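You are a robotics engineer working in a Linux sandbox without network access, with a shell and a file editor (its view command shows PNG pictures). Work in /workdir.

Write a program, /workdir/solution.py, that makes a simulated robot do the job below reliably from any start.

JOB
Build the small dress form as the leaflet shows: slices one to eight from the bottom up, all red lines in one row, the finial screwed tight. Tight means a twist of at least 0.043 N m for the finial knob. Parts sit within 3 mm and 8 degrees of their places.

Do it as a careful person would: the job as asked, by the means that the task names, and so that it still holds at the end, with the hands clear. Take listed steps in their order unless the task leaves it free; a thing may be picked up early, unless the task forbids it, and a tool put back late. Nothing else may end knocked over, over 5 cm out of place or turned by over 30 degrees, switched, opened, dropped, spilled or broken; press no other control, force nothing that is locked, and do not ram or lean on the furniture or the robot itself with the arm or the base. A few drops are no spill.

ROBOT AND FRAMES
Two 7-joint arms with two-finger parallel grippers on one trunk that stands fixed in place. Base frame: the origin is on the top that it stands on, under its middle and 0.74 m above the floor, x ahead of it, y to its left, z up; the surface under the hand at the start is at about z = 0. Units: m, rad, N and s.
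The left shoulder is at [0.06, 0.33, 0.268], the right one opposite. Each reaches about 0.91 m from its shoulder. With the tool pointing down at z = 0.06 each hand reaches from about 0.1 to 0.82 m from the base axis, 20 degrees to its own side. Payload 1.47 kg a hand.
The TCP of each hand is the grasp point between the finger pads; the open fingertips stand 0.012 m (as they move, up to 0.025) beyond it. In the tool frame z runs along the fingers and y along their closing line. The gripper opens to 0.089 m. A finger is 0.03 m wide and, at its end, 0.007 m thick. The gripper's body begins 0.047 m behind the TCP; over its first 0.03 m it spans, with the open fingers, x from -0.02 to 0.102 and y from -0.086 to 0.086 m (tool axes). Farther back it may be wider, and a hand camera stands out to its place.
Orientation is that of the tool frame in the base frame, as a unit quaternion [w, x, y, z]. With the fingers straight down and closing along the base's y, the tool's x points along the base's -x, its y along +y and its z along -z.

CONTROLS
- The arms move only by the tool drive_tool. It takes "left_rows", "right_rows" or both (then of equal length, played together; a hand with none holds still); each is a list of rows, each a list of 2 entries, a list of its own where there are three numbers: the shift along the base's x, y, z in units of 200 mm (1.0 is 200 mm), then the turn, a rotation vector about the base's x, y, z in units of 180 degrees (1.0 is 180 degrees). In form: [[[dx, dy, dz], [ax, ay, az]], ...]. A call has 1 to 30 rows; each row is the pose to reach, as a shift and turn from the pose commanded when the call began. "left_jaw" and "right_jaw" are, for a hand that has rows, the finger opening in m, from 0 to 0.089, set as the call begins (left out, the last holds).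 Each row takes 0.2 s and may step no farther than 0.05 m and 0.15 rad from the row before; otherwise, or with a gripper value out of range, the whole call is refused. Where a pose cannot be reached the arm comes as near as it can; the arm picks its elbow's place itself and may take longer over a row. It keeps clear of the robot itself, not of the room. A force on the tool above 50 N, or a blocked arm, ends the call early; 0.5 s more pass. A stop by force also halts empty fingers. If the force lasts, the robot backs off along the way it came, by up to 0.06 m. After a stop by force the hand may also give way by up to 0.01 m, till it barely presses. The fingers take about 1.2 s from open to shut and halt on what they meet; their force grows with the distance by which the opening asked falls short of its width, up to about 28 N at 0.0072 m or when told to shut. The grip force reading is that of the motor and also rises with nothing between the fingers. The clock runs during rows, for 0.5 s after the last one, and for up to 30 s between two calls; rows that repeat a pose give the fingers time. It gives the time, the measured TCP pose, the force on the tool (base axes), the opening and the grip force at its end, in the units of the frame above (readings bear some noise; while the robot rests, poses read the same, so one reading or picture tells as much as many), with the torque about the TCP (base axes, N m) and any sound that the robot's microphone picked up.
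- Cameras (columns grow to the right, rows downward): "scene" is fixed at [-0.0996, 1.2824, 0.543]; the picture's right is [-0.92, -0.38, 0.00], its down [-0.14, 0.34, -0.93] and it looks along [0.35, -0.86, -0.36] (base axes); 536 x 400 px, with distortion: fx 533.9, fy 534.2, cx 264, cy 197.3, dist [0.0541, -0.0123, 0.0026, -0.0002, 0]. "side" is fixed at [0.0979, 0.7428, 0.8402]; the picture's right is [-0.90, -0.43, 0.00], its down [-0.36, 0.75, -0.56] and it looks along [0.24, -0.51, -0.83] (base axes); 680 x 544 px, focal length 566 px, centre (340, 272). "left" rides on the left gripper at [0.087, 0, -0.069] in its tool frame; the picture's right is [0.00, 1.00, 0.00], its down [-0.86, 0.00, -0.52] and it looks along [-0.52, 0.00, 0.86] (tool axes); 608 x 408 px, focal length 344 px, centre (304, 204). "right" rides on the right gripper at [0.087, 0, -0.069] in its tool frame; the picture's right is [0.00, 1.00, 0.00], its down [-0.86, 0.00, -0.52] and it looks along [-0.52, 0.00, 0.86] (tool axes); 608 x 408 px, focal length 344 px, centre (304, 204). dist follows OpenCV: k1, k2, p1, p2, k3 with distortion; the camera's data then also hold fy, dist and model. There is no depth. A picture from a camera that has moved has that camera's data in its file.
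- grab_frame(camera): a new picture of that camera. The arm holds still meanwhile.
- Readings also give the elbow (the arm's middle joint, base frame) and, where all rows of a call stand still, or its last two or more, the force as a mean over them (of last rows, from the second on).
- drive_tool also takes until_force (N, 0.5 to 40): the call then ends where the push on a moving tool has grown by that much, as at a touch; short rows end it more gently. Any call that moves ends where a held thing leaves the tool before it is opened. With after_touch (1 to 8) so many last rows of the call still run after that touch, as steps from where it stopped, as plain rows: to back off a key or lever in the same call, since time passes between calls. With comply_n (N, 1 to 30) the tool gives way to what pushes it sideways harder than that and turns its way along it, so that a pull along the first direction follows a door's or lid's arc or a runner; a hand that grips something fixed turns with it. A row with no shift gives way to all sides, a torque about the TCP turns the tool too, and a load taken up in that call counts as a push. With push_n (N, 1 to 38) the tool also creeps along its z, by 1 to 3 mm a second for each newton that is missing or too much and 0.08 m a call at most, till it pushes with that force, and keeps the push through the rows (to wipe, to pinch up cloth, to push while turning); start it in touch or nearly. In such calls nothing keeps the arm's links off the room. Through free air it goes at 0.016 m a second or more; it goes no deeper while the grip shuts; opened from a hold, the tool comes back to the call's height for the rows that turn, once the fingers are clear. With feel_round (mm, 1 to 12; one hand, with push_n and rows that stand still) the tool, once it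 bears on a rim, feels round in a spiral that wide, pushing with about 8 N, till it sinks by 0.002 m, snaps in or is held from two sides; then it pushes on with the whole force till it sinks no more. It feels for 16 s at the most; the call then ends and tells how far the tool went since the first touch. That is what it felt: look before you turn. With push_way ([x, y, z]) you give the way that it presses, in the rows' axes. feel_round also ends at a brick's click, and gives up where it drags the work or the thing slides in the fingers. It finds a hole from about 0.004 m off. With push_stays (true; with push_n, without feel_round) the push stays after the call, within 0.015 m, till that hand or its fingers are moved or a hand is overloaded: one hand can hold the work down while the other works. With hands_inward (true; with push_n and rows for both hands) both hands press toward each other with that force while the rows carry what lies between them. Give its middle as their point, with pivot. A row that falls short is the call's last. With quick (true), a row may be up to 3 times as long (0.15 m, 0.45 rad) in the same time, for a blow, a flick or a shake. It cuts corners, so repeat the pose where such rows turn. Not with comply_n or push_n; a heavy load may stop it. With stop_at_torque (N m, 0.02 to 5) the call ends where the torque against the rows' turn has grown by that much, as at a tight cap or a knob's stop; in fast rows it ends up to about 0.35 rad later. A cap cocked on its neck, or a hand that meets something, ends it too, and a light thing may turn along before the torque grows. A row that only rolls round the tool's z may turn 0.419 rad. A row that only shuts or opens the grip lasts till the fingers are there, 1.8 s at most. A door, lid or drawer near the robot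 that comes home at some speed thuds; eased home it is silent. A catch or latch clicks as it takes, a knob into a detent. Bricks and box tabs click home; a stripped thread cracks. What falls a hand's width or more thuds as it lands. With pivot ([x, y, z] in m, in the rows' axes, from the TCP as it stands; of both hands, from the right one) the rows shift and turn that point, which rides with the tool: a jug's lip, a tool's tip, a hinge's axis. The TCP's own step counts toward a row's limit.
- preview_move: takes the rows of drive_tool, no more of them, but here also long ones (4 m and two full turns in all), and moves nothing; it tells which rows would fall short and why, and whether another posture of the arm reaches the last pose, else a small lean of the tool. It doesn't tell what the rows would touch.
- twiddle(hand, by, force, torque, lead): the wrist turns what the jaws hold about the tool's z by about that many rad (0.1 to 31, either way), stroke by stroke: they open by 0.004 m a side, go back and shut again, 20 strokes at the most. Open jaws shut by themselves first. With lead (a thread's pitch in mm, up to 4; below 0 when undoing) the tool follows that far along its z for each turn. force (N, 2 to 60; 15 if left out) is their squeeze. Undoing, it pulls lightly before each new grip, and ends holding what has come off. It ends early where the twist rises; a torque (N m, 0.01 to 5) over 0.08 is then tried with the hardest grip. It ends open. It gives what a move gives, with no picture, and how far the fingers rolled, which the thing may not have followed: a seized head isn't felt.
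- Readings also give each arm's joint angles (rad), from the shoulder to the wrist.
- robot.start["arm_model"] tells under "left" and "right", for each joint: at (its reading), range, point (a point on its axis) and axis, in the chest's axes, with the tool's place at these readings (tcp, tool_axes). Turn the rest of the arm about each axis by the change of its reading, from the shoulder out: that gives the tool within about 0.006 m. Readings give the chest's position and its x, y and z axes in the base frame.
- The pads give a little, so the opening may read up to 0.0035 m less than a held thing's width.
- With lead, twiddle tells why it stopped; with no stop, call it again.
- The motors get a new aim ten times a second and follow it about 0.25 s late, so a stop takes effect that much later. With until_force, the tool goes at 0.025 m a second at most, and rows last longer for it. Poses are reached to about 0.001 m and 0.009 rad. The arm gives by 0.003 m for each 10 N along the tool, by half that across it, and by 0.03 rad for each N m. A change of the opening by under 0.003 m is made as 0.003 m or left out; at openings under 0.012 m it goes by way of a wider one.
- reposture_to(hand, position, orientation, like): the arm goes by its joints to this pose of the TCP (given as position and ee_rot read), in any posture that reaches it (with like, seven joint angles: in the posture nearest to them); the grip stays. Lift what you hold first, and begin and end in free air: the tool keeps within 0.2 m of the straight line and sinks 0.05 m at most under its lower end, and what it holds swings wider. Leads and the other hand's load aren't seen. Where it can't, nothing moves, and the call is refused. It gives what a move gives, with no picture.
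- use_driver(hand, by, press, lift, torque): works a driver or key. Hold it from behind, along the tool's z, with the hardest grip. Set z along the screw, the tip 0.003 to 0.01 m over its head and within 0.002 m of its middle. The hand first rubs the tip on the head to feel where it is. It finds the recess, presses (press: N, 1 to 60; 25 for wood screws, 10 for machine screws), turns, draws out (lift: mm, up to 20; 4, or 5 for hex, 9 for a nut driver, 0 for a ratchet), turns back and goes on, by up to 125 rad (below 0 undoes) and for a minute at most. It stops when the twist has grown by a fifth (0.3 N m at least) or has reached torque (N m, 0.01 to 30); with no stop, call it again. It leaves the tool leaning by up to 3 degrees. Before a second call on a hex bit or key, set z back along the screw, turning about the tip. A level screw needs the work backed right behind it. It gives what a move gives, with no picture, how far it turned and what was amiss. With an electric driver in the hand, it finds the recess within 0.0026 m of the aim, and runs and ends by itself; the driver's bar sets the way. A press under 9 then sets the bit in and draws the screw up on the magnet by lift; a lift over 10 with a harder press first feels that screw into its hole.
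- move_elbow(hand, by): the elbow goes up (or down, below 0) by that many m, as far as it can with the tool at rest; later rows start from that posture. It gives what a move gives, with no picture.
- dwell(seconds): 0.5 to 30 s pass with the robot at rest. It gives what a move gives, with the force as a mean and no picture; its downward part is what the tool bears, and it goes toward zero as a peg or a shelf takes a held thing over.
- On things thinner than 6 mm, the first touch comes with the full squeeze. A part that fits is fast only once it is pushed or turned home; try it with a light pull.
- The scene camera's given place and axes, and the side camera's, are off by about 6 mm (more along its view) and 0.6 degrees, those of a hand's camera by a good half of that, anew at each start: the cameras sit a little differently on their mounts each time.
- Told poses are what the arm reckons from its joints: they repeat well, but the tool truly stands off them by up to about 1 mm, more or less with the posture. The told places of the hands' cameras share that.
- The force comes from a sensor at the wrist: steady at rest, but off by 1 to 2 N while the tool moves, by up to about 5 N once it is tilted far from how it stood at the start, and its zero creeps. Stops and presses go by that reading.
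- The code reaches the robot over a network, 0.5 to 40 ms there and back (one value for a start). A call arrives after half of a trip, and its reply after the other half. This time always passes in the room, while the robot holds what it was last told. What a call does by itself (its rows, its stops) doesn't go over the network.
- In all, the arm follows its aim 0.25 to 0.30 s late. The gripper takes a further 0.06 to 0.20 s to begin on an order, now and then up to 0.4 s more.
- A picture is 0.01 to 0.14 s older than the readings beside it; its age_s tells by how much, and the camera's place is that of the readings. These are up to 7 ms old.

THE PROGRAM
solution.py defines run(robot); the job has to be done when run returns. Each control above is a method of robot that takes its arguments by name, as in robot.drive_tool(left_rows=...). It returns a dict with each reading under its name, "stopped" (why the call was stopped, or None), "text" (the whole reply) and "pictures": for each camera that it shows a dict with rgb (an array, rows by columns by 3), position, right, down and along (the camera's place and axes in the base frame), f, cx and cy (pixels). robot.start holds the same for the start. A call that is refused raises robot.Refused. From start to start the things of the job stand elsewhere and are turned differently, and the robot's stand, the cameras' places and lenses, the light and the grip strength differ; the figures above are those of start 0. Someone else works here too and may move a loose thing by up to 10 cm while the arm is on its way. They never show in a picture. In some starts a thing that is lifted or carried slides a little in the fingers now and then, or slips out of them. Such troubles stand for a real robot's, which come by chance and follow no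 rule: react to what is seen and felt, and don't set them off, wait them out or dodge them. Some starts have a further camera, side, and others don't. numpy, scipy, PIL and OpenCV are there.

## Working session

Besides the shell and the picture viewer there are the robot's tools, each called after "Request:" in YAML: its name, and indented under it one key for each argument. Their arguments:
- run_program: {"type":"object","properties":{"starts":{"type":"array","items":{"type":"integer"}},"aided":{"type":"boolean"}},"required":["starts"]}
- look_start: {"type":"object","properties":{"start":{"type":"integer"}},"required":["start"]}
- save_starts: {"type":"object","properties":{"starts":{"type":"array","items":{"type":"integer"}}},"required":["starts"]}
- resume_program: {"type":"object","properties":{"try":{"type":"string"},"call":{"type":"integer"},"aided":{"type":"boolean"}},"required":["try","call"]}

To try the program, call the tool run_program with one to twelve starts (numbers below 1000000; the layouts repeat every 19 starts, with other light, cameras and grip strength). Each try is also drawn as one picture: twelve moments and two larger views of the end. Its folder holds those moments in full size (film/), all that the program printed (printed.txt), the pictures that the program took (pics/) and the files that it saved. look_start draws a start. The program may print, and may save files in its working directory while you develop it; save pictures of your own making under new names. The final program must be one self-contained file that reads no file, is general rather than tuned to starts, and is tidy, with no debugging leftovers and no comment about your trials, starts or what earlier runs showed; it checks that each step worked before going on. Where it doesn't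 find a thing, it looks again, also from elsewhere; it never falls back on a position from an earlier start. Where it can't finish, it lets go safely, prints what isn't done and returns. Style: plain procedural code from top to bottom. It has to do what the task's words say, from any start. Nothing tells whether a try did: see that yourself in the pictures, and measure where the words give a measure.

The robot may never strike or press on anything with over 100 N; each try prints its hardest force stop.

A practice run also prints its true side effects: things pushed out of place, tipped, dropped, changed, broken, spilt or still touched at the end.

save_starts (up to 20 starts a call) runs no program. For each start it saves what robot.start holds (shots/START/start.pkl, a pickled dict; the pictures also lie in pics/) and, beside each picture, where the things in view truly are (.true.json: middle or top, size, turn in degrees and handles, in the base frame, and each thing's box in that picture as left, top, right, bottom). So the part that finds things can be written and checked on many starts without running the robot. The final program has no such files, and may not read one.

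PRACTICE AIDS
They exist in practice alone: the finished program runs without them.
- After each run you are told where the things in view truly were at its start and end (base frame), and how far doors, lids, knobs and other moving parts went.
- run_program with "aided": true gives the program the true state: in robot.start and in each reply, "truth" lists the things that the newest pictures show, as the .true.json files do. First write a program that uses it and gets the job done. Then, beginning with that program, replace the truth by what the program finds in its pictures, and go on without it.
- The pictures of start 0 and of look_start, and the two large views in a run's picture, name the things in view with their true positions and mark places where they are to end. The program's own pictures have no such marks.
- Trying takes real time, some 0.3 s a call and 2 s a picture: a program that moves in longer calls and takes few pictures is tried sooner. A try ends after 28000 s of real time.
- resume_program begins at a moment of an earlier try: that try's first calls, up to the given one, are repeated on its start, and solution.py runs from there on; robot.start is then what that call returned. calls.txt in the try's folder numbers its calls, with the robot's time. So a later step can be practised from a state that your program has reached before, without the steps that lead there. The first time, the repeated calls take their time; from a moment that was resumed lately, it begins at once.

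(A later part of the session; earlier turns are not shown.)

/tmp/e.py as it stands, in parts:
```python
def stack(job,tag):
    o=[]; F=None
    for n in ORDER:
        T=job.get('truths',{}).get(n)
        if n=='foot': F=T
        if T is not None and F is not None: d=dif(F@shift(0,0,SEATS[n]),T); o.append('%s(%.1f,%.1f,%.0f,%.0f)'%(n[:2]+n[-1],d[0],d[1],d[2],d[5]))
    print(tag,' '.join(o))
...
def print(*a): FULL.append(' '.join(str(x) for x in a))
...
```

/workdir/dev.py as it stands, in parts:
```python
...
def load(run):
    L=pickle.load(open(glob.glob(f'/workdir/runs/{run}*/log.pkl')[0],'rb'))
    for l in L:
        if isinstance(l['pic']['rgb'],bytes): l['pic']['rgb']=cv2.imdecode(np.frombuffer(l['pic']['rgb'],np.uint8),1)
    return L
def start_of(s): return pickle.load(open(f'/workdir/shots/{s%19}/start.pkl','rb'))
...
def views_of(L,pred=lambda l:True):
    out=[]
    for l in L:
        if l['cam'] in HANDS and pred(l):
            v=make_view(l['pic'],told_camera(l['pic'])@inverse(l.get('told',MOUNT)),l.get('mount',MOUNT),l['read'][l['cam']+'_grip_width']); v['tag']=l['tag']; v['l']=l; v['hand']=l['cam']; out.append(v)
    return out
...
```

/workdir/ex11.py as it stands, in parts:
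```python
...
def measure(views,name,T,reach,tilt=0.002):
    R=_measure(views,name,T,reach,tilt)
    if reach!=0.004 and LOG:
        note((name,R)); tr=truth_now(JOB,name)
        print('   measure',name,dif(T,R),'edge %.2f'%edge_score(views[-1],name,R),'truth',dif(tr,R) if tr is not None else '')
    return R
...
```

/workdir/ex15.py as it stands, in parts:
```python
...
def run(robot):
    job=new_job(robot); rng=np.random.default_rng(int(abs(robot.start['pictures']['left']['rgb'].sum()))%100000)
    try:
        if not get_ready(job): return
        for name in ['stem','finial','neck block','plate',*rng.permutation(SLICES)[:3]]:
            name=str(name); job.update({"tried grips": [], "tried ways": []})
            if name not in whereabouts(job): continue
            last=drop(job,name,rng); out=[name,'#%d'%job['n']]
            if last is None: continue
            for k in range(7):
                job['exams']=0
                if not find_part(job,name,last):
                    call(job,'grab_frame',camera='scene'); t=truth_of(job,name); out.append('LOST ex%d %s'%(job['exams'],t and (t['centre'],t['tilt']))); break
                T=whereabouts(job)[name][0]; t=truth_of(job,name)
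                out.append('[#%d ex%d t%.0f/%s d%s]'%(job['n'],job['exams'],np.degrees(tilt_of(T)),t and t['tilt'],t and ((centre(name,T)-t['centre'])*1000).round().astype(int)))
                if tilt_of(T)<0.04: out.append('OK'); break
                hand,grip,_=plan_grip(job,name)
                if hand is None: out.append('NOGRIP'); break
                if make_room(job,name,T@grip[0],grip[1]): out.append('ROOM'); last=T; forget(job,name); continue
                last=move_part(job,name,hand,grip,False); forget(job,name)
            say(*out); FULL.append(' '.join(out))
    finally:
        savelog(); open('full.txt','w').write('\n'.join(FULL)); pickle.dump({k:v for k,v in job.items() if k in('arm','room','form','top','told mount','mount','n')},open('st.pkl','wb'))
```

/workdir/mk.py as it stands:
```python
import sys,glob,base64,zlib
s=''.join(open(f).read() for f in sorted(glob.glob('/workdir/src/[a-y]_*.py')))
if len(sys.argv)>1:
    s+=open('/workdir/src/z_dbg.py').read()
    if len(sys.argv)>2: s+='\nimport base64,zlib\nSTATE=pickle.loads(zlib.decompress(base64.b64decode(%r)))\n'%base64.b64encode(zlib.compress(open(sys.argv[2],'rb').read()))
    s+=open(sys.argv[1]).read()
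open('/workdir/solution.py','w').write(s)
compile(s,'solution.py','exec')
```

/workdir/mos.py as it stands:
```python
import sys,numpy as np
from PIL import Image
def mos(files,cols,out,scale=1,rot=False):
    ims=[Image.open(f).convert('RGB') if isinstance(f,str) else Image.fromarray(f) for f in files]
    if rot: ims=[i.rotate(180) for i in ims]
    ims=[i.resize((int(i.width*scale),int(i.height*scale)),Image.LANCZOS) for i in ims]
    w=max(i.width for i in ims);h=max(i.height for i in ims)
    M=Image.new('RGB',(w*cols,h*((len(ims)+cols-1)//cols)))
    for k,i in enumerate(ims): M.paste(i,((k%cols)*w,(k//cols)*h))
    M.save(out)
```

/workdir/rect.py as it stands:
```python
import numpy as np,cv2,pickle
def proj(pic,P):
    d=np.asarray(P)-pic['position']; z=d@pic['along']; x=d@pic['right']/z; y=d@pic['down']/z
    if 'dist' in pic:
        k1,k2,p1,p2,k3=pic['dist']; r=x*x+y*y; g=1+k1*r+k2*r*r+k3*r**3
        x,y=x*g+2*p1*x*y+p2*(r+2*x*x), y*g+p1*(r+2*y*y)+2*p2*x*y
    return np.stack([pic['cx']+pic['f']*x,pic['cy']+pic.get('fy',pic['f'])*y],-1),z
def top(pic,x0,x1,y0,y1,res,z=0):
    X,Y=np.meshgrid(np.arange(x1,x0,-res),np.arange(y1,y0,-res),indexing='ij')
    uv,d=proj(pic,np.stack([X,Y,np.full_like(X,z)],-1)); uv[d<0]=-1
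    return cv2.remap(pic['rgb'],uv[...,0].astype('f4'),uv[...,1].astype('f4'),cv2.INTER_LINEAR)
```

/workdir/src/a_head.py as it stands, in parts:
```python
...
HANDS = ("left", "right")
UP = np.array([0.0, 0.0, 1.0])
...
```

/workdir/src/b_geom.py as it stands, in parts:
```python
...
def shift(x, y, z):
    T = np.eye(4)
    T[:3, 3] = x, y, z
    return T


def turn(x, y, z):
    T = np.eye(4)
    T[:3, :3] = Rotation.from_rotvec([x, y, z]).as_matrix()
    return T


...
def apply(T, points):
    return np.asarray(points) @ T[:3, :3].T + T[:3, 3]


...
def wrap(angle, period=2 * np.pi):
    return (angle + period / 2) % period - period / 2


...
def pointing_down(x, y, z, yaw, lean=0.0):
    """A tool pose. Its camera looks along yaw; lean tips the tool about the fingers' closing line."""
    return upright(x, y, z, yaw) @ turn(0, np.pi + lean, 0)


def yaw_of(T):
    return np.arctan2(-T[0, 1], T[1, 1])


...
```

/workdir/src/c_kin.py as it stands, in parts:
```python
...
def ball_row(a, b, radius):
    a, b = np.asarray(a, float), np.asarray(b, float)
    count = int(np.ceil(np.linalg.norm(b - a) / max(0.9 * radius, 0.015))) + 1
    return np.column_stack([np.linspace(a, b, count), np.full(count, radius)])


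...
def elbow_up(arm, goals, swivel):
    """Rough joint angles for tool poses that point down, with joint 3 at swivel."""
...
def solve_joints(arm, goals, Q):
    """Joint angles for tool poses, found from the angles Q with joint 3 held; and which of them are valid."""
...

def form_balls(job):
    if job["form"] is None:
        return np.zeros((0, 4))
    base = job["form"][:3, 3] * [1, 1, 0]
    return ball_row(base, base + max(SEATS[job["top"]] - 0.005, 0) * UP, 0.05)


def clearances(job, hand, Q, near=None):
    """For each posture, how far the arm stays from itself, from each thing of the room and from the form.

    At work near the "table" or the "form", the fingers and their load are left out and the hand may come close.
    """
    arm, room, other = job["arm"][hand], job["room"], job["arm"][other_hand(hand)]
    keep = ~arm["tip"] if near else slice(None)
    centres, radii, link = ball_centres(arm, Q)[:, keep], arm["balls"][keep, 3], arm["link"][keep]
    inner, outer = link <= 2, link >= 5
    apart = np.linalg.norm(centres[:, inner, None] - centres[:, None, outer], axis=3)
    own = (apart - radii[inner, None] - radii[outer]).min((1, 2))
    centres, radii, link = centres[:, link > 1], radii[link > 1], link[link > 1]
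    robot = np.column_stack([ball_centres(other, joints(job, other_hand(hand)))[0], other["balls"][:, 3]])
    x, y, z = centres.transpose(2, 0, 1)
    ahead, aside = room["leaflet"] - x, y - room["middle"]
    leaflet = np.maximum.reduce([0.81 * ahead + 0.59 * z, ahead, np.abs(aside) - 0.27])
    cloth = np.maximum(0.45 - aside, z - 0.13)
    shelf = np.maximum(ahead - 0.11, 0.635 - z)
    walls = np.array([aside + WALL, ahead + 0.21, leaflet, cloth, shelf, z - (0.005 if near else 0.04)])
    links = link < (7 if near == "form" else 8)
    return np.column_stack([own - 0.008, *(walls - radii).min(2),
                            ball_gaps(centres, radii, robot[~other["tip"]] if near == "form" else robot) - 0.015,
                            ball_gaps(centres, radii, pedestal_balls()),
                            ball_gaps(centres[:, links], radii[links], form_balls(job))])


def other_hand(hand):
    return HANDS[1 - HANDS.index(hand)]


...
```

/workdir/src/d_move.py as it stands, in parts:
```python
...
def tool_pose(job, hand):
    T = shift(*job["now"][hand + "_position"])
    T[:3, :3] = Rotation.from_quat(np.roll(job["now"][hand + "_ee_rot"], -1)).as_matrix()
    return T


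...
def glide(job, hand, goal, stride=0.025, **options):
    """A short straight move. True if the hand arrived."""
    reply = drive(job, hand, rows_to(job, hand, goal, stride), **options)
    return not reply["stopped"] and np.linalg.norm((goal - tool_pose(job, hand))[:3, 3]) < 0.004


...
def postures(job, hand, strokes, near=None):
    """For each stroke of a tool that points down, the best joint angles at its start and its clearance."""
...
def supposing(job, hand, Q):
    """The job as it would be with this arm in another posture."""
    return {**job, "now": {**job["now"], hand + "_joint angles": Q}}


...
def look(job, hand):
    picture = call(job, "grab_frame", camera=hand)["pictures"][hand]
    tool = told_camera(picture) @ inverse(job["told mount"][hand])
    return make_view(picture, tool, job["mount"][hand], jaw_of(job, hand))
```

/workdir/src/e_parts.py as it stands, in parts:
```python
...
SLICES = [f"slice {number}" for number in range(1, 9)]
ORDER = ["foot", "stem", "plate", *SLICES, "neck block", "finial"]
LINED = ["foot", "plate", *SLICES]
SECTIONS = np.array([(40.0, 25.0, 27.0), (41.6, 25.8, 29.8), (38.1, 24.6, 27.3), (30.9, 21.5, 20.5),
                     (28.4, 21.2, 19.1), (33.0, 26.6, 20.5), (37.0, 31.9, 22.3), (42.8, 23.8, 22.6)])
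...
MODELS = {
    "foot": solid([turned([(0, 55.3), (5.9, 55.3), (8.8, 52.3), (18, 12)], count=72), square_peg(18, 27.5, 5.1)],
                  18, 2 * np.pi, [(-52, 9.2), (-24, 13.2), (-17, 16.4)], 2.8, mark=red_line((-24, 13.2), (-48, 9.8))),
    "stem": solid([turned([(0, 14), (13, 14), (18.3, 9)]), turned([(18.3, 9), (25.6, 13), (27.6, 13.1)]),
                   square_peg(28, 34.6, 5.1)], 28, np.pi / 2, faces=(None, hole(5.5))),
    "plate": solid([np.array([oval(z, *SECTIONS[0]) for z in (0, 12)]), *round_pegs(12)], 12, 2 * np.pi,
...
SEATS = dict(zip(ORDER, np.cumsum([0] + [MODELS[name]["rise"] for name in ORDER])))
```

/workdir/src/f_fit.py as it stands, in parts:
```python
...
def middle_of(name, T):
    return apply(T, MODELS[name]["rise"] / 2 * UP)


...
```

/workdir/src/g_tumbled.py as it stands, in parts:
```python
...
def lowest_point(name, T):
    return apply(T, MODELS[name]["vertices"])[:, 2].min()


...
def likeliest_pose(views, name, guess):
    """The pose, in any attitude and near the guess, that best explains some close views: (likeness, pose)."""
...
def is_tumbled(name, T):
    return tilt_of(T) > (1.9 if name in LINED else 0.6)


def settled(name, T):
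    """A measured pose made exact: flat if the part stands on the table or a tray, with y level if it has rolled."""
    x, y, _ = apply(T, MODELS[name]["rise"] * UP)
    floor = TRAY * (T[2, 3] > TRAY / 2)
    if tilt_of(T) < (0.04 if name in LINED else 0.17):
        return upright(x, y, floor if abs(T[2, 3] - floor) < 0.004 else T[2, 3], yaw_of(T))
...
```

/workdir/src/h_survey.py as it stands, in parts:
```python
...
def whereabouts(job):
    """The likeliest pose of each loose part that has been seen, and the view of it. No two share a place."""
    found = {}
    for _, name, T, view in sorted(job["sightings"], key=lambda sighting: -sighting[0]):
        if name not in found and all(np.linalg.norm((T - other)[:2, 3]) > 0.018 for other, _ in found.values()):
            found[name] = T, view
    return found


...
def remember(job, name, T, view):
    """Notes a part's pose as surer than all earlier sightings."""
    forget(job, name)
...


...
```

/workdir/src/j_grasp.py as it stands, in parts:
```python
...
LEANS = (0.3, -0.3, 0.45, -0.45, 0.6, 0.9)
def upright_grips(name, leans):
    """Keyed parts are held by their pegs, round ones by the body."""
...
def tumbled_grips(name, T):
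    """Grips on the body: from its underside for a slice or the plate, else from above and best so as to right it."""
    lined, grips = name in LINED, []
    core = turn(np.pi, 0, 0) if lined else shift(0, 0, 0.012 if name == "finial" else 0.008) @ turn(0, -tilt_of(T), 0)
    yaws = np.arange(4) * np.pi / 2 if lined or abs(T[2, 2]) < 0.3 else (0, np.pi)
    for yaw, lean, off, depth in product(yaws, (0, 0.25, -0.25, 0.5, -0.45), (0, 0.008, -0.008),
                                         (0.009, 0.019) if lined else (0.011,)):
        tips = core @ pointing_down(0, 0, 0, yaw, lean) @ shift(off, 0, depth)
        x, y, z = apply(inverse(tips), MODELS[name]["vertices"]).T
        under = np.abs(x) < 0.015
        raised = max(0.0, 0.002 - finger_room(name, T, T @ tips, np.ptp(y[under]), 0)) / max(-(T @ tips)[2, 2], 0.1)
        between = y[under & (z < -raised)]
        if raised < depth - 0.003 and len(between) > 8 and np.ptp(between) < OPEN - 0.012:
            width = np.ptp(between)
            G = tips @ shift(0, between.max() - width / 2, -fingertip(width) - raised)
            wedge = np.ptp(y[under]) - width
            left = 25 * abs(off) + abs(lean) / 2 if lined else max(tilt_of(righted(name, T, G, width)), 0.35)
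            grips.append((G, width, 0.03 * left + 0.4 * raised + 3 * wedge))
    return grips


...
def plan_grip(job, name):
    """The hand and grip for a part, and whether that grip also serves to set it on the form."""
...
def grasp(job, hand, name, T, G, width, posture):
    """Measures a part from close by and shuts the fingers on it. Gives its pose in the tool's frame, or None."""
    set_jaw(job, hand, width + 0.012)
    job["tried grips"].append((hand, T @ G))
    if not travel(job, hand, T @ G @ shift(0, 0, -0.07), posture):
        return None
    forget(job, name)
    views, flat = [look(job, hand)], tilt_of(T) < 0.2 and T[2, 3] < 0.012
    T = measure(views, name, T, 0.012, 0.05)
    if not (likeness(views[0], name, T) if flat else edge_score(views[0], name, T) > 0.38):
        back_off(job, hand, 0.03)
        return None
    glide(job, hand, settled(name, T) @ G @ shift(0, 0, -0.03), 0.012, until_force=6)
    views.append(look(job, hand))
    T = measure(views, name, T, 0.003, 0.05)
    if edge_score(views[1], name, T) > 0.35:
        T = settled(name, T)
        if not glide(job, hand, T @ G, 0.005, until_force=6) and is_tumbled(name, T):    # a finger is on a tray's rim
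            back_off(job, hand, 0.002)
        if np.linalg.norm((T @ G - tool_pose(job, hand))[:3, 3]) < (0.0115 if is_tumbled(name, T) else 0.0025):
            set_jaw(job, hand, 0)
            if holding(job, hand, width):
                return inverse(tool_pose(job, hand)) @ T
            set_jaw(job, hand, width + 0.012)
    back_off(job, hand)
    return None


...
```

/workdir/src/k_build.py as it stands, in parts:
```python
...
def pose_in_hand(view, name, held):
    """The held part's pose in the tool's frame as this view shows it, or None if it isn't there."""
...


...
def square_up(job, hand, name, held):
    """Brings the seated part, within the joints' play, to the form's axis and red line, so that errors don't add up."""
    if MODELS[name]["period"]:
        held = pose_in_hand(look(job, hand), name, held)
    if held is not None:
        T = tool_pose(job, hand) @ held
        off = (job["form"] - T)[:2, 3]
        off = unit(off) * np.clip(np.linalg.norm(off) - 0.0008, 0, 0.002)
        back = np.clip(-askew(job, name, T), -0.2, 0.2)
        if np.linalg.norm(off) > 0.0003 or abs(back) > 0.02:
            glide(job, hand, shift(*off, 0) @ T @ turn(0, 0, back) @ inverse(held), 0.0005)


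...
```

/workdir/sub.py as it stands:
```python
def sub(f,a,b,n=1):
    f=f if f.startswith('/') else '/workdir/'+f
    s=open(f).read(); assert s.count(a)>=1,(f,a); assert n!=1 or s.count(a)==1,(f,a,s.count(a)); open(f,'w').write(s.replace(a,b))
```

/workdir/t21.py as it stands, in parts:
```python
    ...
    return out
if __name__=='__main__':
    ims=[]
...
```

View /workdir/v/a.png

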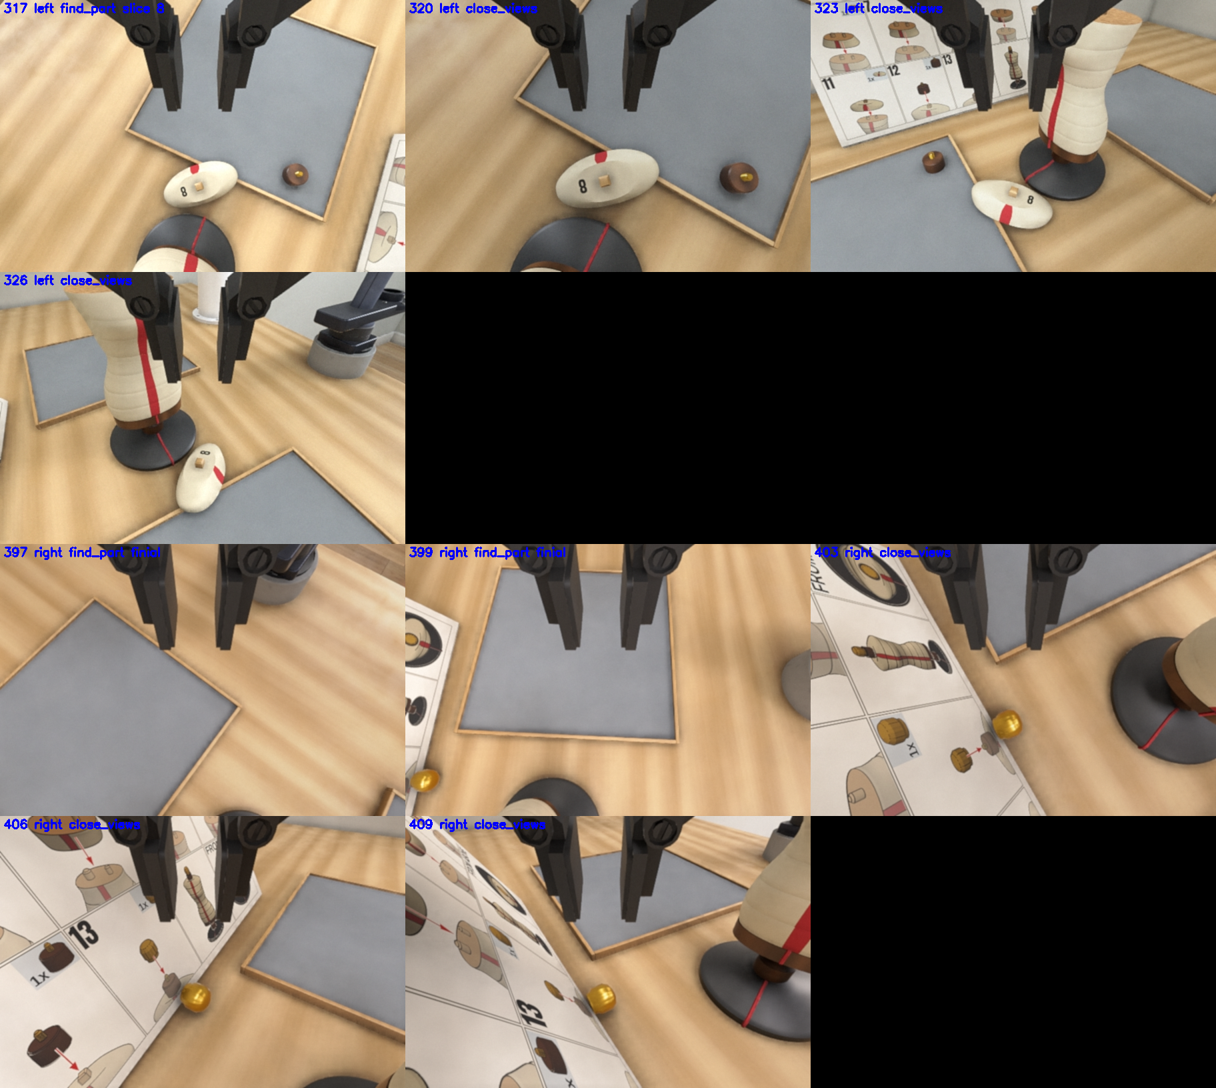

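```bash
cd /workdir && export OMP_NUM_THREADS=1 OPENBLAS_NUM_THREADS=1 && cat > t27.py <<'EOF'
from dev import *
def job_at(run,part,n):
    st=pickle.load(open(f'runs/{run}/st_{part.replace(" ","")}.pkl','rb')); V=views_of(load(run))
    W=[v for v in V if v['l']['n']<=n and v['tag'].startswith('close')][-3:]
    job={**st,'now':W[-1]['l']['read'],'chance':np.random.default_rng(0),'sightings':[],'tried grips':[],'tried ways':[],'shut':dict.fromkeys(HANDS,False)}
    return job,W
if __name__=='__main__':
  for run,name,n,p in (('028_start94','slice 8',326,(0.34,0.085,0.006)),('028_start95','finial',409,(0.474,0.11,0))):
    job,W=job_at(run,name,n); sc,T=likeliest_pose(W,name,shift(*p)); T=settled(name,T); remember(job,name,T,W[0])
    print(run,sc,T[:3,3].round(3),T[:3,2].round(2),job['room'],job['form'][:3,3])
    pickle.dump((name,T),open(f'/tmp/{run}.pkl','wb'))
    grips=tumbled_grips(name,T) if is_tumbled(name,T) else upright_grips(name,(0,)+LEANS)
    for hand in HANDS:
        o=other_hand(hand); goal=pointing_down(0.36,np.clip(job['room']['middle']+(0.42 if o=='left' else -0.42),-.55,.58),0.28,np.pi)
        j=supposing(job,o,postures(job,o,[[goal]])[0][0])
        tools=np.array([T@G for G,_,_ in grips]); Q,ok=solve_joints(j['arm'][hand],tools,elbow_up(j['arm'][hand],tools,0))
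        C=clearances(j,hand,Q,'table'); Qb,gaps=postures(j,hand,np.stack([tools@shift(0,0,-0.07),tools],1),'table')
        for k in np.argsort(-C.min(1)*ok)[:4]: print('  ',hand,ok[k],tools[k,:3,2].round(2),(C[k]*1000).round().astype(int),'gap %.0f'%(gaps[k]*1000))
EOF
python3 t27.py
```

```text
028_start94 1.628676868352403 [0.341 0.088 0.006] [ 0.   -0.19  0.98] {'leaflet': np.float64(0.5290393494777886), 'middle': np.float64(0.00018811103724494706)} [ 0.36254131 -0.00069652  0.        ]
   left True [ 0.54 -0.44 -0.72] [ 35 721 368 185 125 149  59 324 145   7] gap -1000
   left False [-0.    0.19 -0.98] [140 661 327 158 125 134  70 259 189 -55] gap -1000
   left False [ 0.2  -0.03 -0.98] [106 685 337 169 128 160  73 296 179 -34] gap -1000
   left False [-0.3   0.48 -0.82] [194 584 274 137 124  99  64 236 200 -68] gap -70
   right True [ 0.54 -0.44 -0.72] [207 319 368 185 204 171  59  19 145   7] gap -28
   right False [ 0.21  0.38 -0.9 ] [136 327 327 156 336 114  64 223 173 -63] gap -61
   right False [-0.22 -0.02 -0.98] [196 343 299 143 301  95  72 189 195 -25] gap -25
   right False [-0.    0.19 -0.98] [163 334 329 150 312 125  69 182 171 -42] gap -49
028_start95 1.5331197098102642 [0.484 0.108 0.008] [-0.97  0.13  0.21] {'leaflet': np.float64(0.47574078114048957), 'middle': np.float64(0.16696141089609137)} [0.33753094 0.16110884 0.        ]
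   left False [-0.48  0.06 -0.88] [220 526  44 -42 276 114  53 220 203  32] gap -42
   left False [-0. -0. -1.] [169 529 130  10 264  78  56 212 204  -8] gap -8
   left False [-0.25  0.03 -0.97] [192 528 109  -9 268  79  57 203 203   3] gap -9
   left False [-0.25  0.03 -0.97] [199 526  93 -22 270  86  57 206 203  18] gap -22
   right True [ 0.25 -0.03 -0.97] [214 179 118  -1 417 114  57 201 191  -3] gap -20
   right True [-0. -0. -1.] [228 182 130  10 420 130  56 228 189  -8] gap -8
   right True [-0.25  0.03 -0.97] [240 185 109  -9 420 151  57 268 188   3] gap -9
   right True [ 0.25 -0.03 -0.97] [212 178 126   5 416 112  57 196 191 -11] gap -27
```

```bash
cd /workdir && export OMP_NUM_THREADS=1 OPENBLAS_NUM_THREADS=1 && cat > t28.py <<'EOF'
from dev import *
import collections
crowding=lambda *a:0.0
def parked(job,o):
    s=1 if o=='left' else -1
    goal=pointing_down(0.36,np.clip(job['room']['middle']+s*0.42,-.55,.58),0.28,np.pi)
    return postures(job,o,[[goal]])[0][0]
park=lambda job,hand:True
JOBS=[]
for run in '87 88 89 90 91 92 93 94 95 96 97'.split():
    st=pickle.load(open(f'runs/028_start{run}/st_stem.pkl','rb'))
    job={**st,'now':{'time':0,**{h+'_joint angles':st['arm'][h]['at'] for h in HANDS}},'chance':np.random.default_rng(0),'sightings':[],'tried grips':[],'tried ways':[]}
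    for h in HANDS: job['now'][h+'_joint angles']=np.array(start_of(int(run))[h+'_joint angles'])
    for h in HANDS: job['now'][h+'_joint angles']=parked(job,h)
    JOBS.append(job)
def case(seed):
    rng=np.random.default_rng(seed); job={**JOBS[seed%len(JOBS)],'sightings':[],'tried grips':[],'tried ways':[],'chance':np.random.default_rng(0)}
    name=ORDER[1+rng.integers(12)]; job['top']=ORDER[ORDER.index(name)-1]
    if name in LINED: tilt=rng.choice([0,0,0.2,0.2,0.2,2.83]); 
    else: tilt=rng.choice([0,1.64,1.64,2.45] if name!='finial' else [0,1.36,1.36,2.34])
    T=turn(0,0,rng.uniform(0,6.3))@turn(tilt,0,0)
    if name not in LINED or tilt<1: T=T@turn(0,0,rng.uniform(0,6.3))
    r=rng.uniform(0.05+0.6*MODELS[name]['radius'],0.17); b=rng.uniform(0,6.3); p=job['form'][:3,3]+[r*np.cos(b),r*np.sin(b),0]
    p[0]=min(p[0],job['room']['leaflet']+0.012-0.8*MODELS[name]['radius'])
    T[:3,3]=p-middle_of(name,T); T[2,3]-=lowest_point(name,T)
    T=settled(name,T); remember(job,name,T,None)
    return job,name,T,np.linalg.norm((p-job['form'][:3,3])[:2]),b
if __name__=='__main__':
    a,b=map(int,sys.argv[1:3]); res=collections.defaultdict(list); t0=time.time(); bad=[]
    for seed in range(a,b):
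        job,name,T,r,be=case(seed); hand,grip,ts=plan_grip(job,name)
        kind=('L' if name in LINED else 'R')+('t' if is_tumbled(name,T) else 'u')
        res[kind,0 if r<0.09 else 1 if r<0.12 else 2].append(hand is not None)
        if hand is None: bad.append('%d:%s %s r%.0f b%.0f'%(seed,name,kind,r*1000,np.degrees(wrap(be))))
    for k in sorted(res): print(k,'%d/%d'%(sum(res[k]),len(res[k])),end='  ')
    print('\n',len(bad),'bad',time.time()-t0); print('; '.join(bad[:40]))
EOF
python3 t28.py 0 100 > /tmp/a.txt & python3 t28.py 100 200 > /tmp/b.txt; wait; cat /tmp/a.txt /tmp/b.txt
```

```text
Traceback (most recent call last):
  File "/workdir/t28.py", line 31, in <module>
    job,name,T,r,be=case(seed); hand,grip,ts=plan_grip(job,name)
                                             ~~~~~~~~~^^^^^^^^^^
  File "/workdir/src/j_grasp.py", line 129, in plan_grip
    park(job, other_hand(hand))
    ~~~~^^^^^^^^^^^^^^^^^^^^^^^
  File "/workdir/src/d_move.py", line 165, in park
    if np.linalg.norm((goal - tool_pose(job, hand))[:3, 3]) < 0.01 or travel(job, hand, goal):
                              ~~~~~~~~~^^^^^^^^^^^
  File "/workdir/src/d_move.py", line 11, in tool_pose
    T = shift(*job["now"][hand + "_position"])
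               ~~~~~~~~~~^^^^^^^^^^^^^^^^^^^^
KeyError: 'right_position'
Traceback (most recent call last):
  File "/workdir/t28.py", line 31, in <module>
    job,name,T,r,be=case(seed); hand,grip,ts=plan_grip(job,name)
                                             ~~~~~~~~~^^^^^^^^^^
  File "/workdir/src/j_grasp.py", line 129, in plan_grip
    park(job, other_hand(hand))
    ~~~~^^^^^^^^^^^^^^^^^^^^^^^
  File "/workdir/src/d_move.py", line 165, in park
    if np.linalg.norm((goal - tool_pose(job, hand))[:3, 3]) < 0.01 or travel(job, hand, goal):
                              ~~~~~~~~~^^^^^^^^^^^
  File "/workdir/src/d_move.py", line 11, in tool_pose
    T = shift(*job["now"][hand + "_position"])
               ~~~~~~~~~~^^^^^^^^^^^^^^^^^^^^
KeyError: 'left_position'
```

```bash
cd /workdir && export OMP_NUM_THREADS=1 OPENBLAS_NUM_THREADS=1 && sed -i 's/^crowding=lambda \*a:0.0/import dev; dev.crowding=lambda *a:0.0/; s/^park=lambda job,hand:True/dev.park=lambda job,hand:True/' t28.py; python3 t28.py 0 100 > /tmp/a.txt & python3 t28.py 100 200 > /tmp/b.txt; wait; cat /tmp/a.txt /tmp/b.txt
```

```text
('Lt', 0) 2/3  ('Lt', 1) 4/4  ('Lt', 2) 6/7  ('Lu', 0) 6/6  ('Lu', 1) 17/17  ('Lu', 2) 31/31  ('Rt', 0) 6/12  ('Rt', 1) 7/7  ('Rt', 2) 9/9  ('Ru', 0) 2/2  ('Ru', 1) 1/1  ('Ru', 2) 1/1  
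 8 bad 22.64610481262207
0:neck block Rt r60 b-66; 15:finial Rt r62 b-154; 17:slice 7 Lt r128 b133; 18:neck block Rt r67 b-10; 52:finial Rt r57 b-161; 64:slice 5 Lt r76 b115; 72:finial Rt r70 b-102; 89:neck block Rt r60 b-165
('Lt', 0) 3/3  ('Lt', 1) 7/7  ('Lt', 2) 9/9  ('Lu', 0) 9/9  ('Lu', 1) 17/17  ('Lu', 2) 33/33  ('Rt', 0) 5/7  ('Rt', 1) 4/5  ('Rt', 2) 6/6  ('Ru', 0) 1/1  ('Ru', 1) 1/1  ('Ru', 2) 2/2  
 3 bad 20.40046715736389
146:neck block Rt r96 b-34; 179:finial Rt r71 b-95; 183:finial Rt r66 b-81
```

```bash
cd /workdir && export OMP_NUM_THREADS=1 OPENBLAS_NUM_THREADS=1 && python3 - <<'EOF'
from sub import sub
sub('t28.py',"name=ORDER[1+rng.integers(12)]","name=ORDER[6+rng.integers(7)]")
sub('t28.py',"0.6*MODELS[name]['radius'],0.17)","0.6*MODELS[name]['radius'],0.15)")
EOF
python3 t28.py 0 200 > /tmp/a.txt & python3 t28.py 200 400 > /tmp/b.txt; wait; cat /tmp/a.txt /tmp/b.txt
```

```text
('Lt', 0) 6/7  ('Lt', 1) 10/12  ('Lt', 2) 10/10  ('Lu', 0) 20/20  ('Lu', 1) 39/40  ('Lu', 2) 46/46  ('Rt', 0) 9/27  ('Rt', 1) 12/14  ('Rt', 2) 13/13  ('Ru', 0) 6/6  ('Ru', 1) 3/3  ('Ru', 2) 2/2  
 24 bad 64.47849297523499
0:neck block Rt r59 b-66; 4:neck block Rt r65 b-141; 10:neck block Rt r71 b-175; 15:finial Rt r61 b-154; 17:neck block Rt r92 b78; 18:finial Rt r64 b-10; 28:slice 8 Lt r108 b12; 52:finial Rt r57 b-161; 55:finial Rt r78 b178; 64:slice 7 Lt r81 b115; 72:finial Rt r67 b-102; 89:finial Rt r58 b-165; 100:neck block Rt r62 b-9; 113:slice 6 Lu r120 b166; 122:finial Rt r76 b-63; 125:slice 7 Lt r105 b65; 146:finial Rt r88 b-34; 159:finial Rt r84 b-3; 166:finial Rt r78 b-20; 175:neck block Rt r62 b40; 179:finial Rt r69 b-95; 183:finial Rt r64 b-81; 192:neck block Rt r66 b-12; 197:finial Rt r110 b116
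('Lt', 0) 2/2  ('Lt', 1) 7/7  ('Lt', 2) 13/15  ('Lu', 0) 27/29  ('Lu', 1) 41/42  ('Lu', 2) 51/51  ('Rt', 0) 8/14  ('Rt', 1) 13/15  ('Rt', 2) 17/17  ('Ru', 0) 4/4  ('Ru', 1) 2/2  ('Ru', 2) 2/2  
 13 bad 64.4658591747284
204:neck block Rt r78 b4; 208:finial Rt r108 b-26; 245:finial Rt r67 b175; 247:slice 6 Lu r117 b154; 260:finial Rt r65 b-167; 267:slice 8 Lu r79 b-167; 302:neck block Rt r109 b69; 336:slice 6 Lt r121 b19; 369:neck block Rt r79 b143; 371:finial Rt r65 b-103; 372:slice 8 Lu r81 b-14; 373:slice 8 Lt r134 b28; 392:finial Rt r75 b-145
```

```bash
cd /workdir && export OMP_NUM_THREADS=1 OPENBLAS_NUM_THREADS=1 && python3 - <<'EOF'
from sub import sub
sub('src/c_kin.py','''def form_balls(job):
    if job["form"] is None:
        return np.zeros((0, 4))
    base = job["form"][:3, 3] * [1, 1, 0]
    return ball_row(base, base + max(SEATS[job["top"]] - 0.005, 0) * UP, 0.05)
''','''def form_balls(job, snug=False):
    """Balls that cover what is built of the form: as a wide column, or snugly."""
    if job["form"] is None:
        return np.zeros((0, 4))
    base, height = job["form"][:3, 3] * [1, 1, 0], SEATS[job["top"]]
    if not snug or height < SEATS["plate"]:
        return ball_row(base, base + max(height - 0.005, 0) * UP, 0.05)
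    balls = [(*apply(job["form"], [side * (length - radius), (back - front) / 2, z]), radius + 0.004)
             for name, (length, front, back) in zip(SLICES, SECTIONS / 1000) for radius in [(front + back) / 2]
             for z in [SEATS[name]] if z < height + 0.02 for side in (-1, 0, 1)]
    return np.array([*balls, (*base - 0.04 * UP, 0.068), (*base + (height + 0.008) * UP, 0.018)])
''')
sub('src/c_kin.py','''radii[links], form_balls(job))])''','''radii[links], form_balls(job, near == "table"))])''')
sub('src/j_grasp.py','''    for yaw, lean, off, depth in product(yaws, (0, 0.25, -0.25, 0.5, -0.45), (0, 0.008, -0.008),
                                         (0.009, 0.019) if lined else (0.011,)):
        tips = core @ pointing_down(0, 0, 0, yaw, lean) @ shift(off, 0, depth)
''','''    ways = [(0.009, 0), (0.019, 0)] if lined else [(0.011, roll) for roll in (0, 0.3, -0.3, 0.55, -0.55)]
    for yaw, lean, off, (depth, roll) in product(yaws, (0, 0.25, -0.25, 0.5, -0.45, 0.8), (0, 0.008, -0.008), ways):
        tips = turn(0, 0, roll) @ core @ pointing_down(0, 0, 0, yaw, lean) @ shift(off, 0, depth)
''')
sub('src/j_grasp.py','0.03 * left + 0.4 * raised + 3 * wedge','0.03 * left + 0.4 * raised + 3 * wedge + 0.02 * abs(roll)')
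EOF
python3 t28.py 0 200 > /tmp/a.txt & python3 t28.py 200 400 > /tmp/b.txt; wait; cat /tmp/a.txt /tmp/b.txt
```

```text
('Lt', 0) 6/7  ('Lt', 1) 12/12  ('Lt', 2) 10/10  ('Lu', 0) 20/20  ('Lu', 1) 40/40  ('Lu', 2) 46/46  ('Rt', 0) 27/27  ('Rt', 1) 14/14  ('Rt', 2) 13/13  ('Ru', 0) 6/6  ('Ru', 1) 3/3  ('Ru', 2) 2/2  
 1 bad 72.46107316017151
64:slice 7 Lt r81 b115
('Lt', 0) 2/2  ('Lt', 1) 7/7  ('Lt', 2) 15/15  ('Lu', 0) 29/29  ('Lu', 1) 42/42  ('Lu', 2) 51/51  ('Rt', 0) 13/14  ('Rt', 1) 15/15  ('Rt', 2) 17/17  ('Ru', 0) 4/4  ('Ru', 1) 2/2  ('Ru', 2) 2/2  
 1 bad 69.05639290809631
369:neck block Rt r79 b143
```

```bash
cd /workdir && export OMP_NUM_THREADS=1 OPENBLAS_NUM_THREADS=1 && cat > t29.py <<'EOF'
from dev import *
for run in sys.argv[1:]:
    st=pickle.load(open(glob.glob(f'runs/{run}/st_finial.pkl')[0],'rb')); F=st['form']; s=int(run.split('start')[1])
    V=views_of(load(run)); print(run,'form',(F[:3,3]*1000).round(1),'yaw %.1f'%np.degrees(yaw_of(F)))
    out=[]
    for v in V:
        for n,T in v['l'].get('fits',[]):
            if v['tag'].startswith(('set_on','is_seated','aim','square','screw')) or 1:
                d=(T-F@shift(0,0,SEATS[n]))[:3,3]*1000 if n in SEATS else [99]*3
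                if np.linalg.norm(d)<7 and n!='foot': out.append('%s%s:%s(%.1f,%.1f)'%(v['hand'][0],v['tag'][:2],n[:2]+n[-1],d[0],d[1]))
    print('  ',' '.join(out))
EOF
python3 t29.py 028_start89 028_start96 028_start71 028_start88; ls runs/028_start89; grep -i -E "tilt|foot" runs/028_start89/printed.txt | head -3
```

```text
028_start89 form [352.1  13.7   0. ] yaw -15.2
   rsq:stm(0.1,0.1) rad:stm(0.6,0.9) lse:stm(-0.5,1.1) lsq:ple(0.1,1.5) lad:ple(-0.2,1.7) rse:ple(1.2,0.7) rsq:sl1(1.5,1.0) rad:sl1(1.2,0.6) lse:sl1(0.7,2.3) lsq:sl2(1.0,2.1) lad:sl2(1.0,1.2) rse:sl2(1.5,0.8) rsq:sl3(2.2,0.2) rad:sl3(1.8,0.1) lse:sl3(0.9,0.7) lsq:sl4(1.2,-0.7) lad:sl4(1.1,0.0) rse:sl4(2.0,-0.5) rsq:sl5(2.9,-0.4) rad:sl5(2.0,-0.4) lse:sl5(1.5,-0.1) lse:sl5(1.3,-0.1) lsq:sl6(2.0,-0.8) lad:sl6(1.2,-0.4) rse:sl6(2.1,-1.1) rsq:sl7(2.5,-0.9) rad:sl7(2.0,-1.8) lse:sl7(1.4,-0.8) lsq:sl8(2.2,-0.4) lad:sl8(1.6,-0.6) lse:sl8(2.1,-1.1) lad:nek(1.6,-1.3) rse:nek(2.3,-1.4) rad:fil(1.4,-2.0) rsc:fil(2.3,-1.5) rsc:fil(2.8,-3.3)
028_start96 form [283.9 -94.7   0. ] yaw -95.6
   rsq:stm(0.2,-0.3) rad:stm(0.3,0.4) lse:stm(0.4,-0.4) lsq:ple(1.0,-0.1) lad:ple(1.1,-0.1) rse:ple(1.4,0.5) rsq:sl1(1.9,1.0) rad:sl1(1.0,0.6) lse:sl1(0.9,-0.3) lsq:sl2(1.5,-0.5) lad:sl2(0.9,-0.2) rse:sl2(1.8,0.0) rsq:sl3(2.6,0.6) rad:sl3(2.0,0.9) lse:sl3(1.7,0.4) lsq:sl4(3.1,-0.1) lad:sl4(1.8,-0.8) rse:sl4(2.2,-0.5) rsq:sl5(3.1,0.1) rad:sl5(2.0,0.2) rse:sl5(2.2,0.2) rsq:sl6(3.5,0.7) rad:sl6(1.5,0.2) rse:sl6(1.8,0.2) rsq:sl7(3.3,0.8) rad:sl7(2.1,1.1) lse:sl7(2.1,0.9) lsq:sl8(2.7,-0.0) lad:sl8(1.8,0.4) lse:sl8(1.5,0.3) lad:nek(2.0,0.2) rse:nek(2.4,0.8) rad:fil(2.7,1.0) lsc:fil(1.7,1.3) lsc:fil(0.4,0.0)
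028_start71 form [255.2  14.9   0. ] yaw 23.4
   rsq:stm(0.1,-0.3) rad:stm(0.4,-0.0) rse:stm(0.6,-0.3) rsq:ple(0.9,0.1) rad:ple(1.1,0.2) rse:ple(0.3,0.5) rse:ple(0.1,0.6) rsq:sl1(-0.5,0.5) rad:sl1(-0.1,0.9) lse:sl1(-0.6,1.8) lse:sl1(-0.7,1.6) lsq:sl2(-0.1,1.6) lad:sl2(0.5,0.6) rse:sl2(0.9,0.8) rsq:sl3(1.0,1.8) rad:sl3(1.2,1.0) lse:sl3(1.3,1.3) lsq:sl4(2.9,0.8) lad:sl4(2.0,0.9) rse:sl4(2.1,1.1) rsq:sl5(2.2,1.4) rad:sl5(0.9,-0.5) lse:sl5(0.3,-0.0) lse:sl5(0.3,-0.2) lsq:sl6(1.4,-1.4) lad:sl6(0.4,-0.6) rse:sl6(1.3,-0.8) rsq:sl7(2.1,0.3) rad:sl7(2.2,0.0) lse:sl7(1.5,0.1) lsq:sl8(2.0,0.5) lad:sl8(1.4,0.3) lse:sl8(2.1,0.2) lad:nek(1.3,-0.4) rse:nek(1.8,0.1) rad:fil(2.9,-0.9) lsc:fil(1.1,0.7) lsc:fil(1.5,0.4)
028_start88 form [351.1 104.3   0. ] yaw -162.4
   rsq:stm(0.0,-0.2) rad:stm(0.2,-0.3) lse:stm(1.3,-0.6) lsq:ple(2.1,-1.0) lad:ple(1.4,-0.4) rse:ple(-0.2,0.4) rsq:sl1(0.6,0.7) rad:sl1(0.8,0.4) lse:sl1(2.3,0.1) lsq:sl2(2.8,-0.5) lad:sl2(0.9,0.6) rse:sl2(-1.3,0.9) rsq:sl3(-0.6,-0.0) rad:sl3(-0.2,1.2) lse:sl3(0.0,0.7) lsq:sl4(0.8,0.4) lad:sl4(0.7,0.7) rse:sl4(-1.0,1.2) rsq:sl5(-0.4,2.0) rad:sl5(-0.3,1.8) lse:sl5(1.3,1.2) lsq:sl6(2.3,0.7) lad:sl6(0.7,0.3) rse:sl6(-0.7,0.5) rsq:sl7(-0.1,0.8) rad:sl7(-0.2,0.8) lse:sl7(1.2,0.5) lsq:sl8(1.4,-0.9) lad:sl8(0.7,-0.3) lse:sl8(1.8,-0.1) lad:nek(0.9,0.8) rse:nek(-0.3,1.5) rad:fil(0.1,0.4) lsc:fil(0.5,2.7)
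calls.txt
film
film.png
full.txt
log.pkl
pics
printed.txt
solution.py
st_finial.pkl
st_neckblock.pkl
st_plate.pkl
st_slice1.pkl
st_slice2.pkl
st_slice3.pkl
st_slice4.pkl
st_slice5.pkl
st_slice6.pkl
st_slice7.pkl
st_slice8.pkl
st_stem.pkl
```

```bash
cd /workdir && export OMP_NUM_THREADS=1 OPENBLAS_NUM_THREADS=1 && cat > t30.py <<'EOF'
from dev import *
for run in sys.argv[1:]:
    V=views_of(load(run)); print(run); prev=None
    for v in V:
        h=v['hand']; f=np.array(v['l']['read'][h+'_wrist_force'])
        if v['tag'].startswith('square'): print('  ',v['tag'],(f-prev).round(1),'z-seat %.1f'%((v['l']['fits'][0][1][2,3]-SEATS[v['l']['fits'][0][0]])*1000), np.degrees(v['l']['fits'][0][1][:2,2]).round(1))
        prev=f
EOF
python3 t30.py 028_start89 028_start96; grep -B2 -A3 "square_up left slice 4" runs/028_start96/full.txt | cut -c1-200
```

```text
028_start89
   square_up right stem [-0.2 -0.2  0.6] z-seat 0.2 [0.1 0.4]
   square_up left plate [-1.5  0.5  6.5] z-seat 0.5 [ 0.2 -0.2]
   square_up right slice 1 [-1.1 -1.2  4.5] z-seat -0.5 [0.2 0.2]
   square_up left slice 2 [-1.3  0.   4.2] z-seat -0.0 [0.3 0.5]
   square_up right slice 3 [-0.9 -0.4  4.1] z-seat -0.2 [0.3 0.2]
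   square_up left slice 4 [-0.9  0.4  5.8] z-seat 0.3 [0.7 0.3]
   square_up right slice 5 [-1.2 -0.4  5.1] z-seat -0.4 [0.4 0.5]
   square_up left slice 6 [-0.3  0.4  3.6] z-seat 0.0 [0.1 0.1]
   square_up right slice 7 [-0.6  0.1  4.9] z-seat -1.0 [0.1 0.4]
   square_up left slice 8 [-0.5  0.1  3.6] z-seat -0.4 [-0.2 -0.6]
028_start96
   square_up right stem [-0.5 -0.3 -0.2] z-seat -0.7 [0.  0.2]
   square_up left plate [-0.4  0.2  1.1] z-seat 0.8 [ 0.4 -0.2]
   square_up right slice 1 [-1.4 -1.4  5.2] z-seat -0.1 [0.8 0.3]
   square_up left slice 2 [-0.5  1.3  5.6] z-seat -0.1 [ 0.1 -0. ]
   square_up right slice 3 [ 0.  -0.7  6.2] z-seat -0.2 [-0.   0.4]
   square_up left slice 4 [-0.6  0.8  5.3] z-seat 0.3 [-0.3  0. ]
   square_up right slice 5 [-0.8 -1.2  4.4] z-seat -0.5 [-0.1  0.2]
   square_up right slice 6 [-0.5 -0.3  6.1] z-seat -0.4 [-0.1  0.3]
   square_up right slice 7 [-0.2 -1.1  4.3] z-seat -0.6 [-0.2 -0. ]
   square_up left slice 8 [-0.6  0.4  4.8] z-seat -0.4 [ 0.4 -1. ]
#206 t276 press_home left slice 4 -> True
   in hand slice 4 [-0.1  0.2  0.2  0.2  0.2 -0.2] edge 0.53 truth 
#208 t277 square_up left slice 4 -> None
#208 t277 set_on left slice 4 -> True
   measure slice 4 [0.7 1.9 0.1 0.  0.  0.2] edge 0.50 truth 
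#211 t280 is_seated slice 4 -> True
```

```bash
cd /workdir && python3 - <<'EOF'
from sub import sub
sub('src/k_build.py','''    if MODELS[name]["period"]:
        held = pose_in_hand(look(job, hand), name, held)
''','''    glide(job, hand, shift(0, 0, 0.0018) @ tool_pose(job, hand))    # takes the pressure off
    if MODELS[name]["period"]:
        held = pose_in_hand(look(job, hand), name, held)
''')
sub('src/k_build.py','np.linalg.norm(off) - 0.0008, 0, 0.002)','np.linalg.norm(off) - 0.0003, 0, 0.002)')
sub('src/j_grasp.py','''    T = measure(views, name, T, 0.012, 0.05)
''','''    T = measure(views, name, T, 0.012, 0.01 if flat else 0.05)
''')
EOF
grep -B6 -A3 "screw_down left -> False" runs/028_start93/full.txt | cut -c1-330; python3 mk.py ex11.py
```

```text
#383 t491 steady right -> True
#386 t496 travel left -> True
   measure finial [ 1.5 -0.4  1.8 -0.  -0.  -0. ] edge 0.60 truth 
   ! 389 t564 twiddle fingers rolled: 21.118|strokes: 7
   ! 390 t616 twiddle fingers rolled: 9.425|strokes: 4|stopped: the grip shut on nothing
   measure finial [ 0.9 -1.7  1.   0.   0.   0. ] edge 0.72 truth 
#393 t618 screw_down left -> False
#395 t624 travel left -> True
#395 t624 park left -> True
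#398 t629 travel right -> True
```

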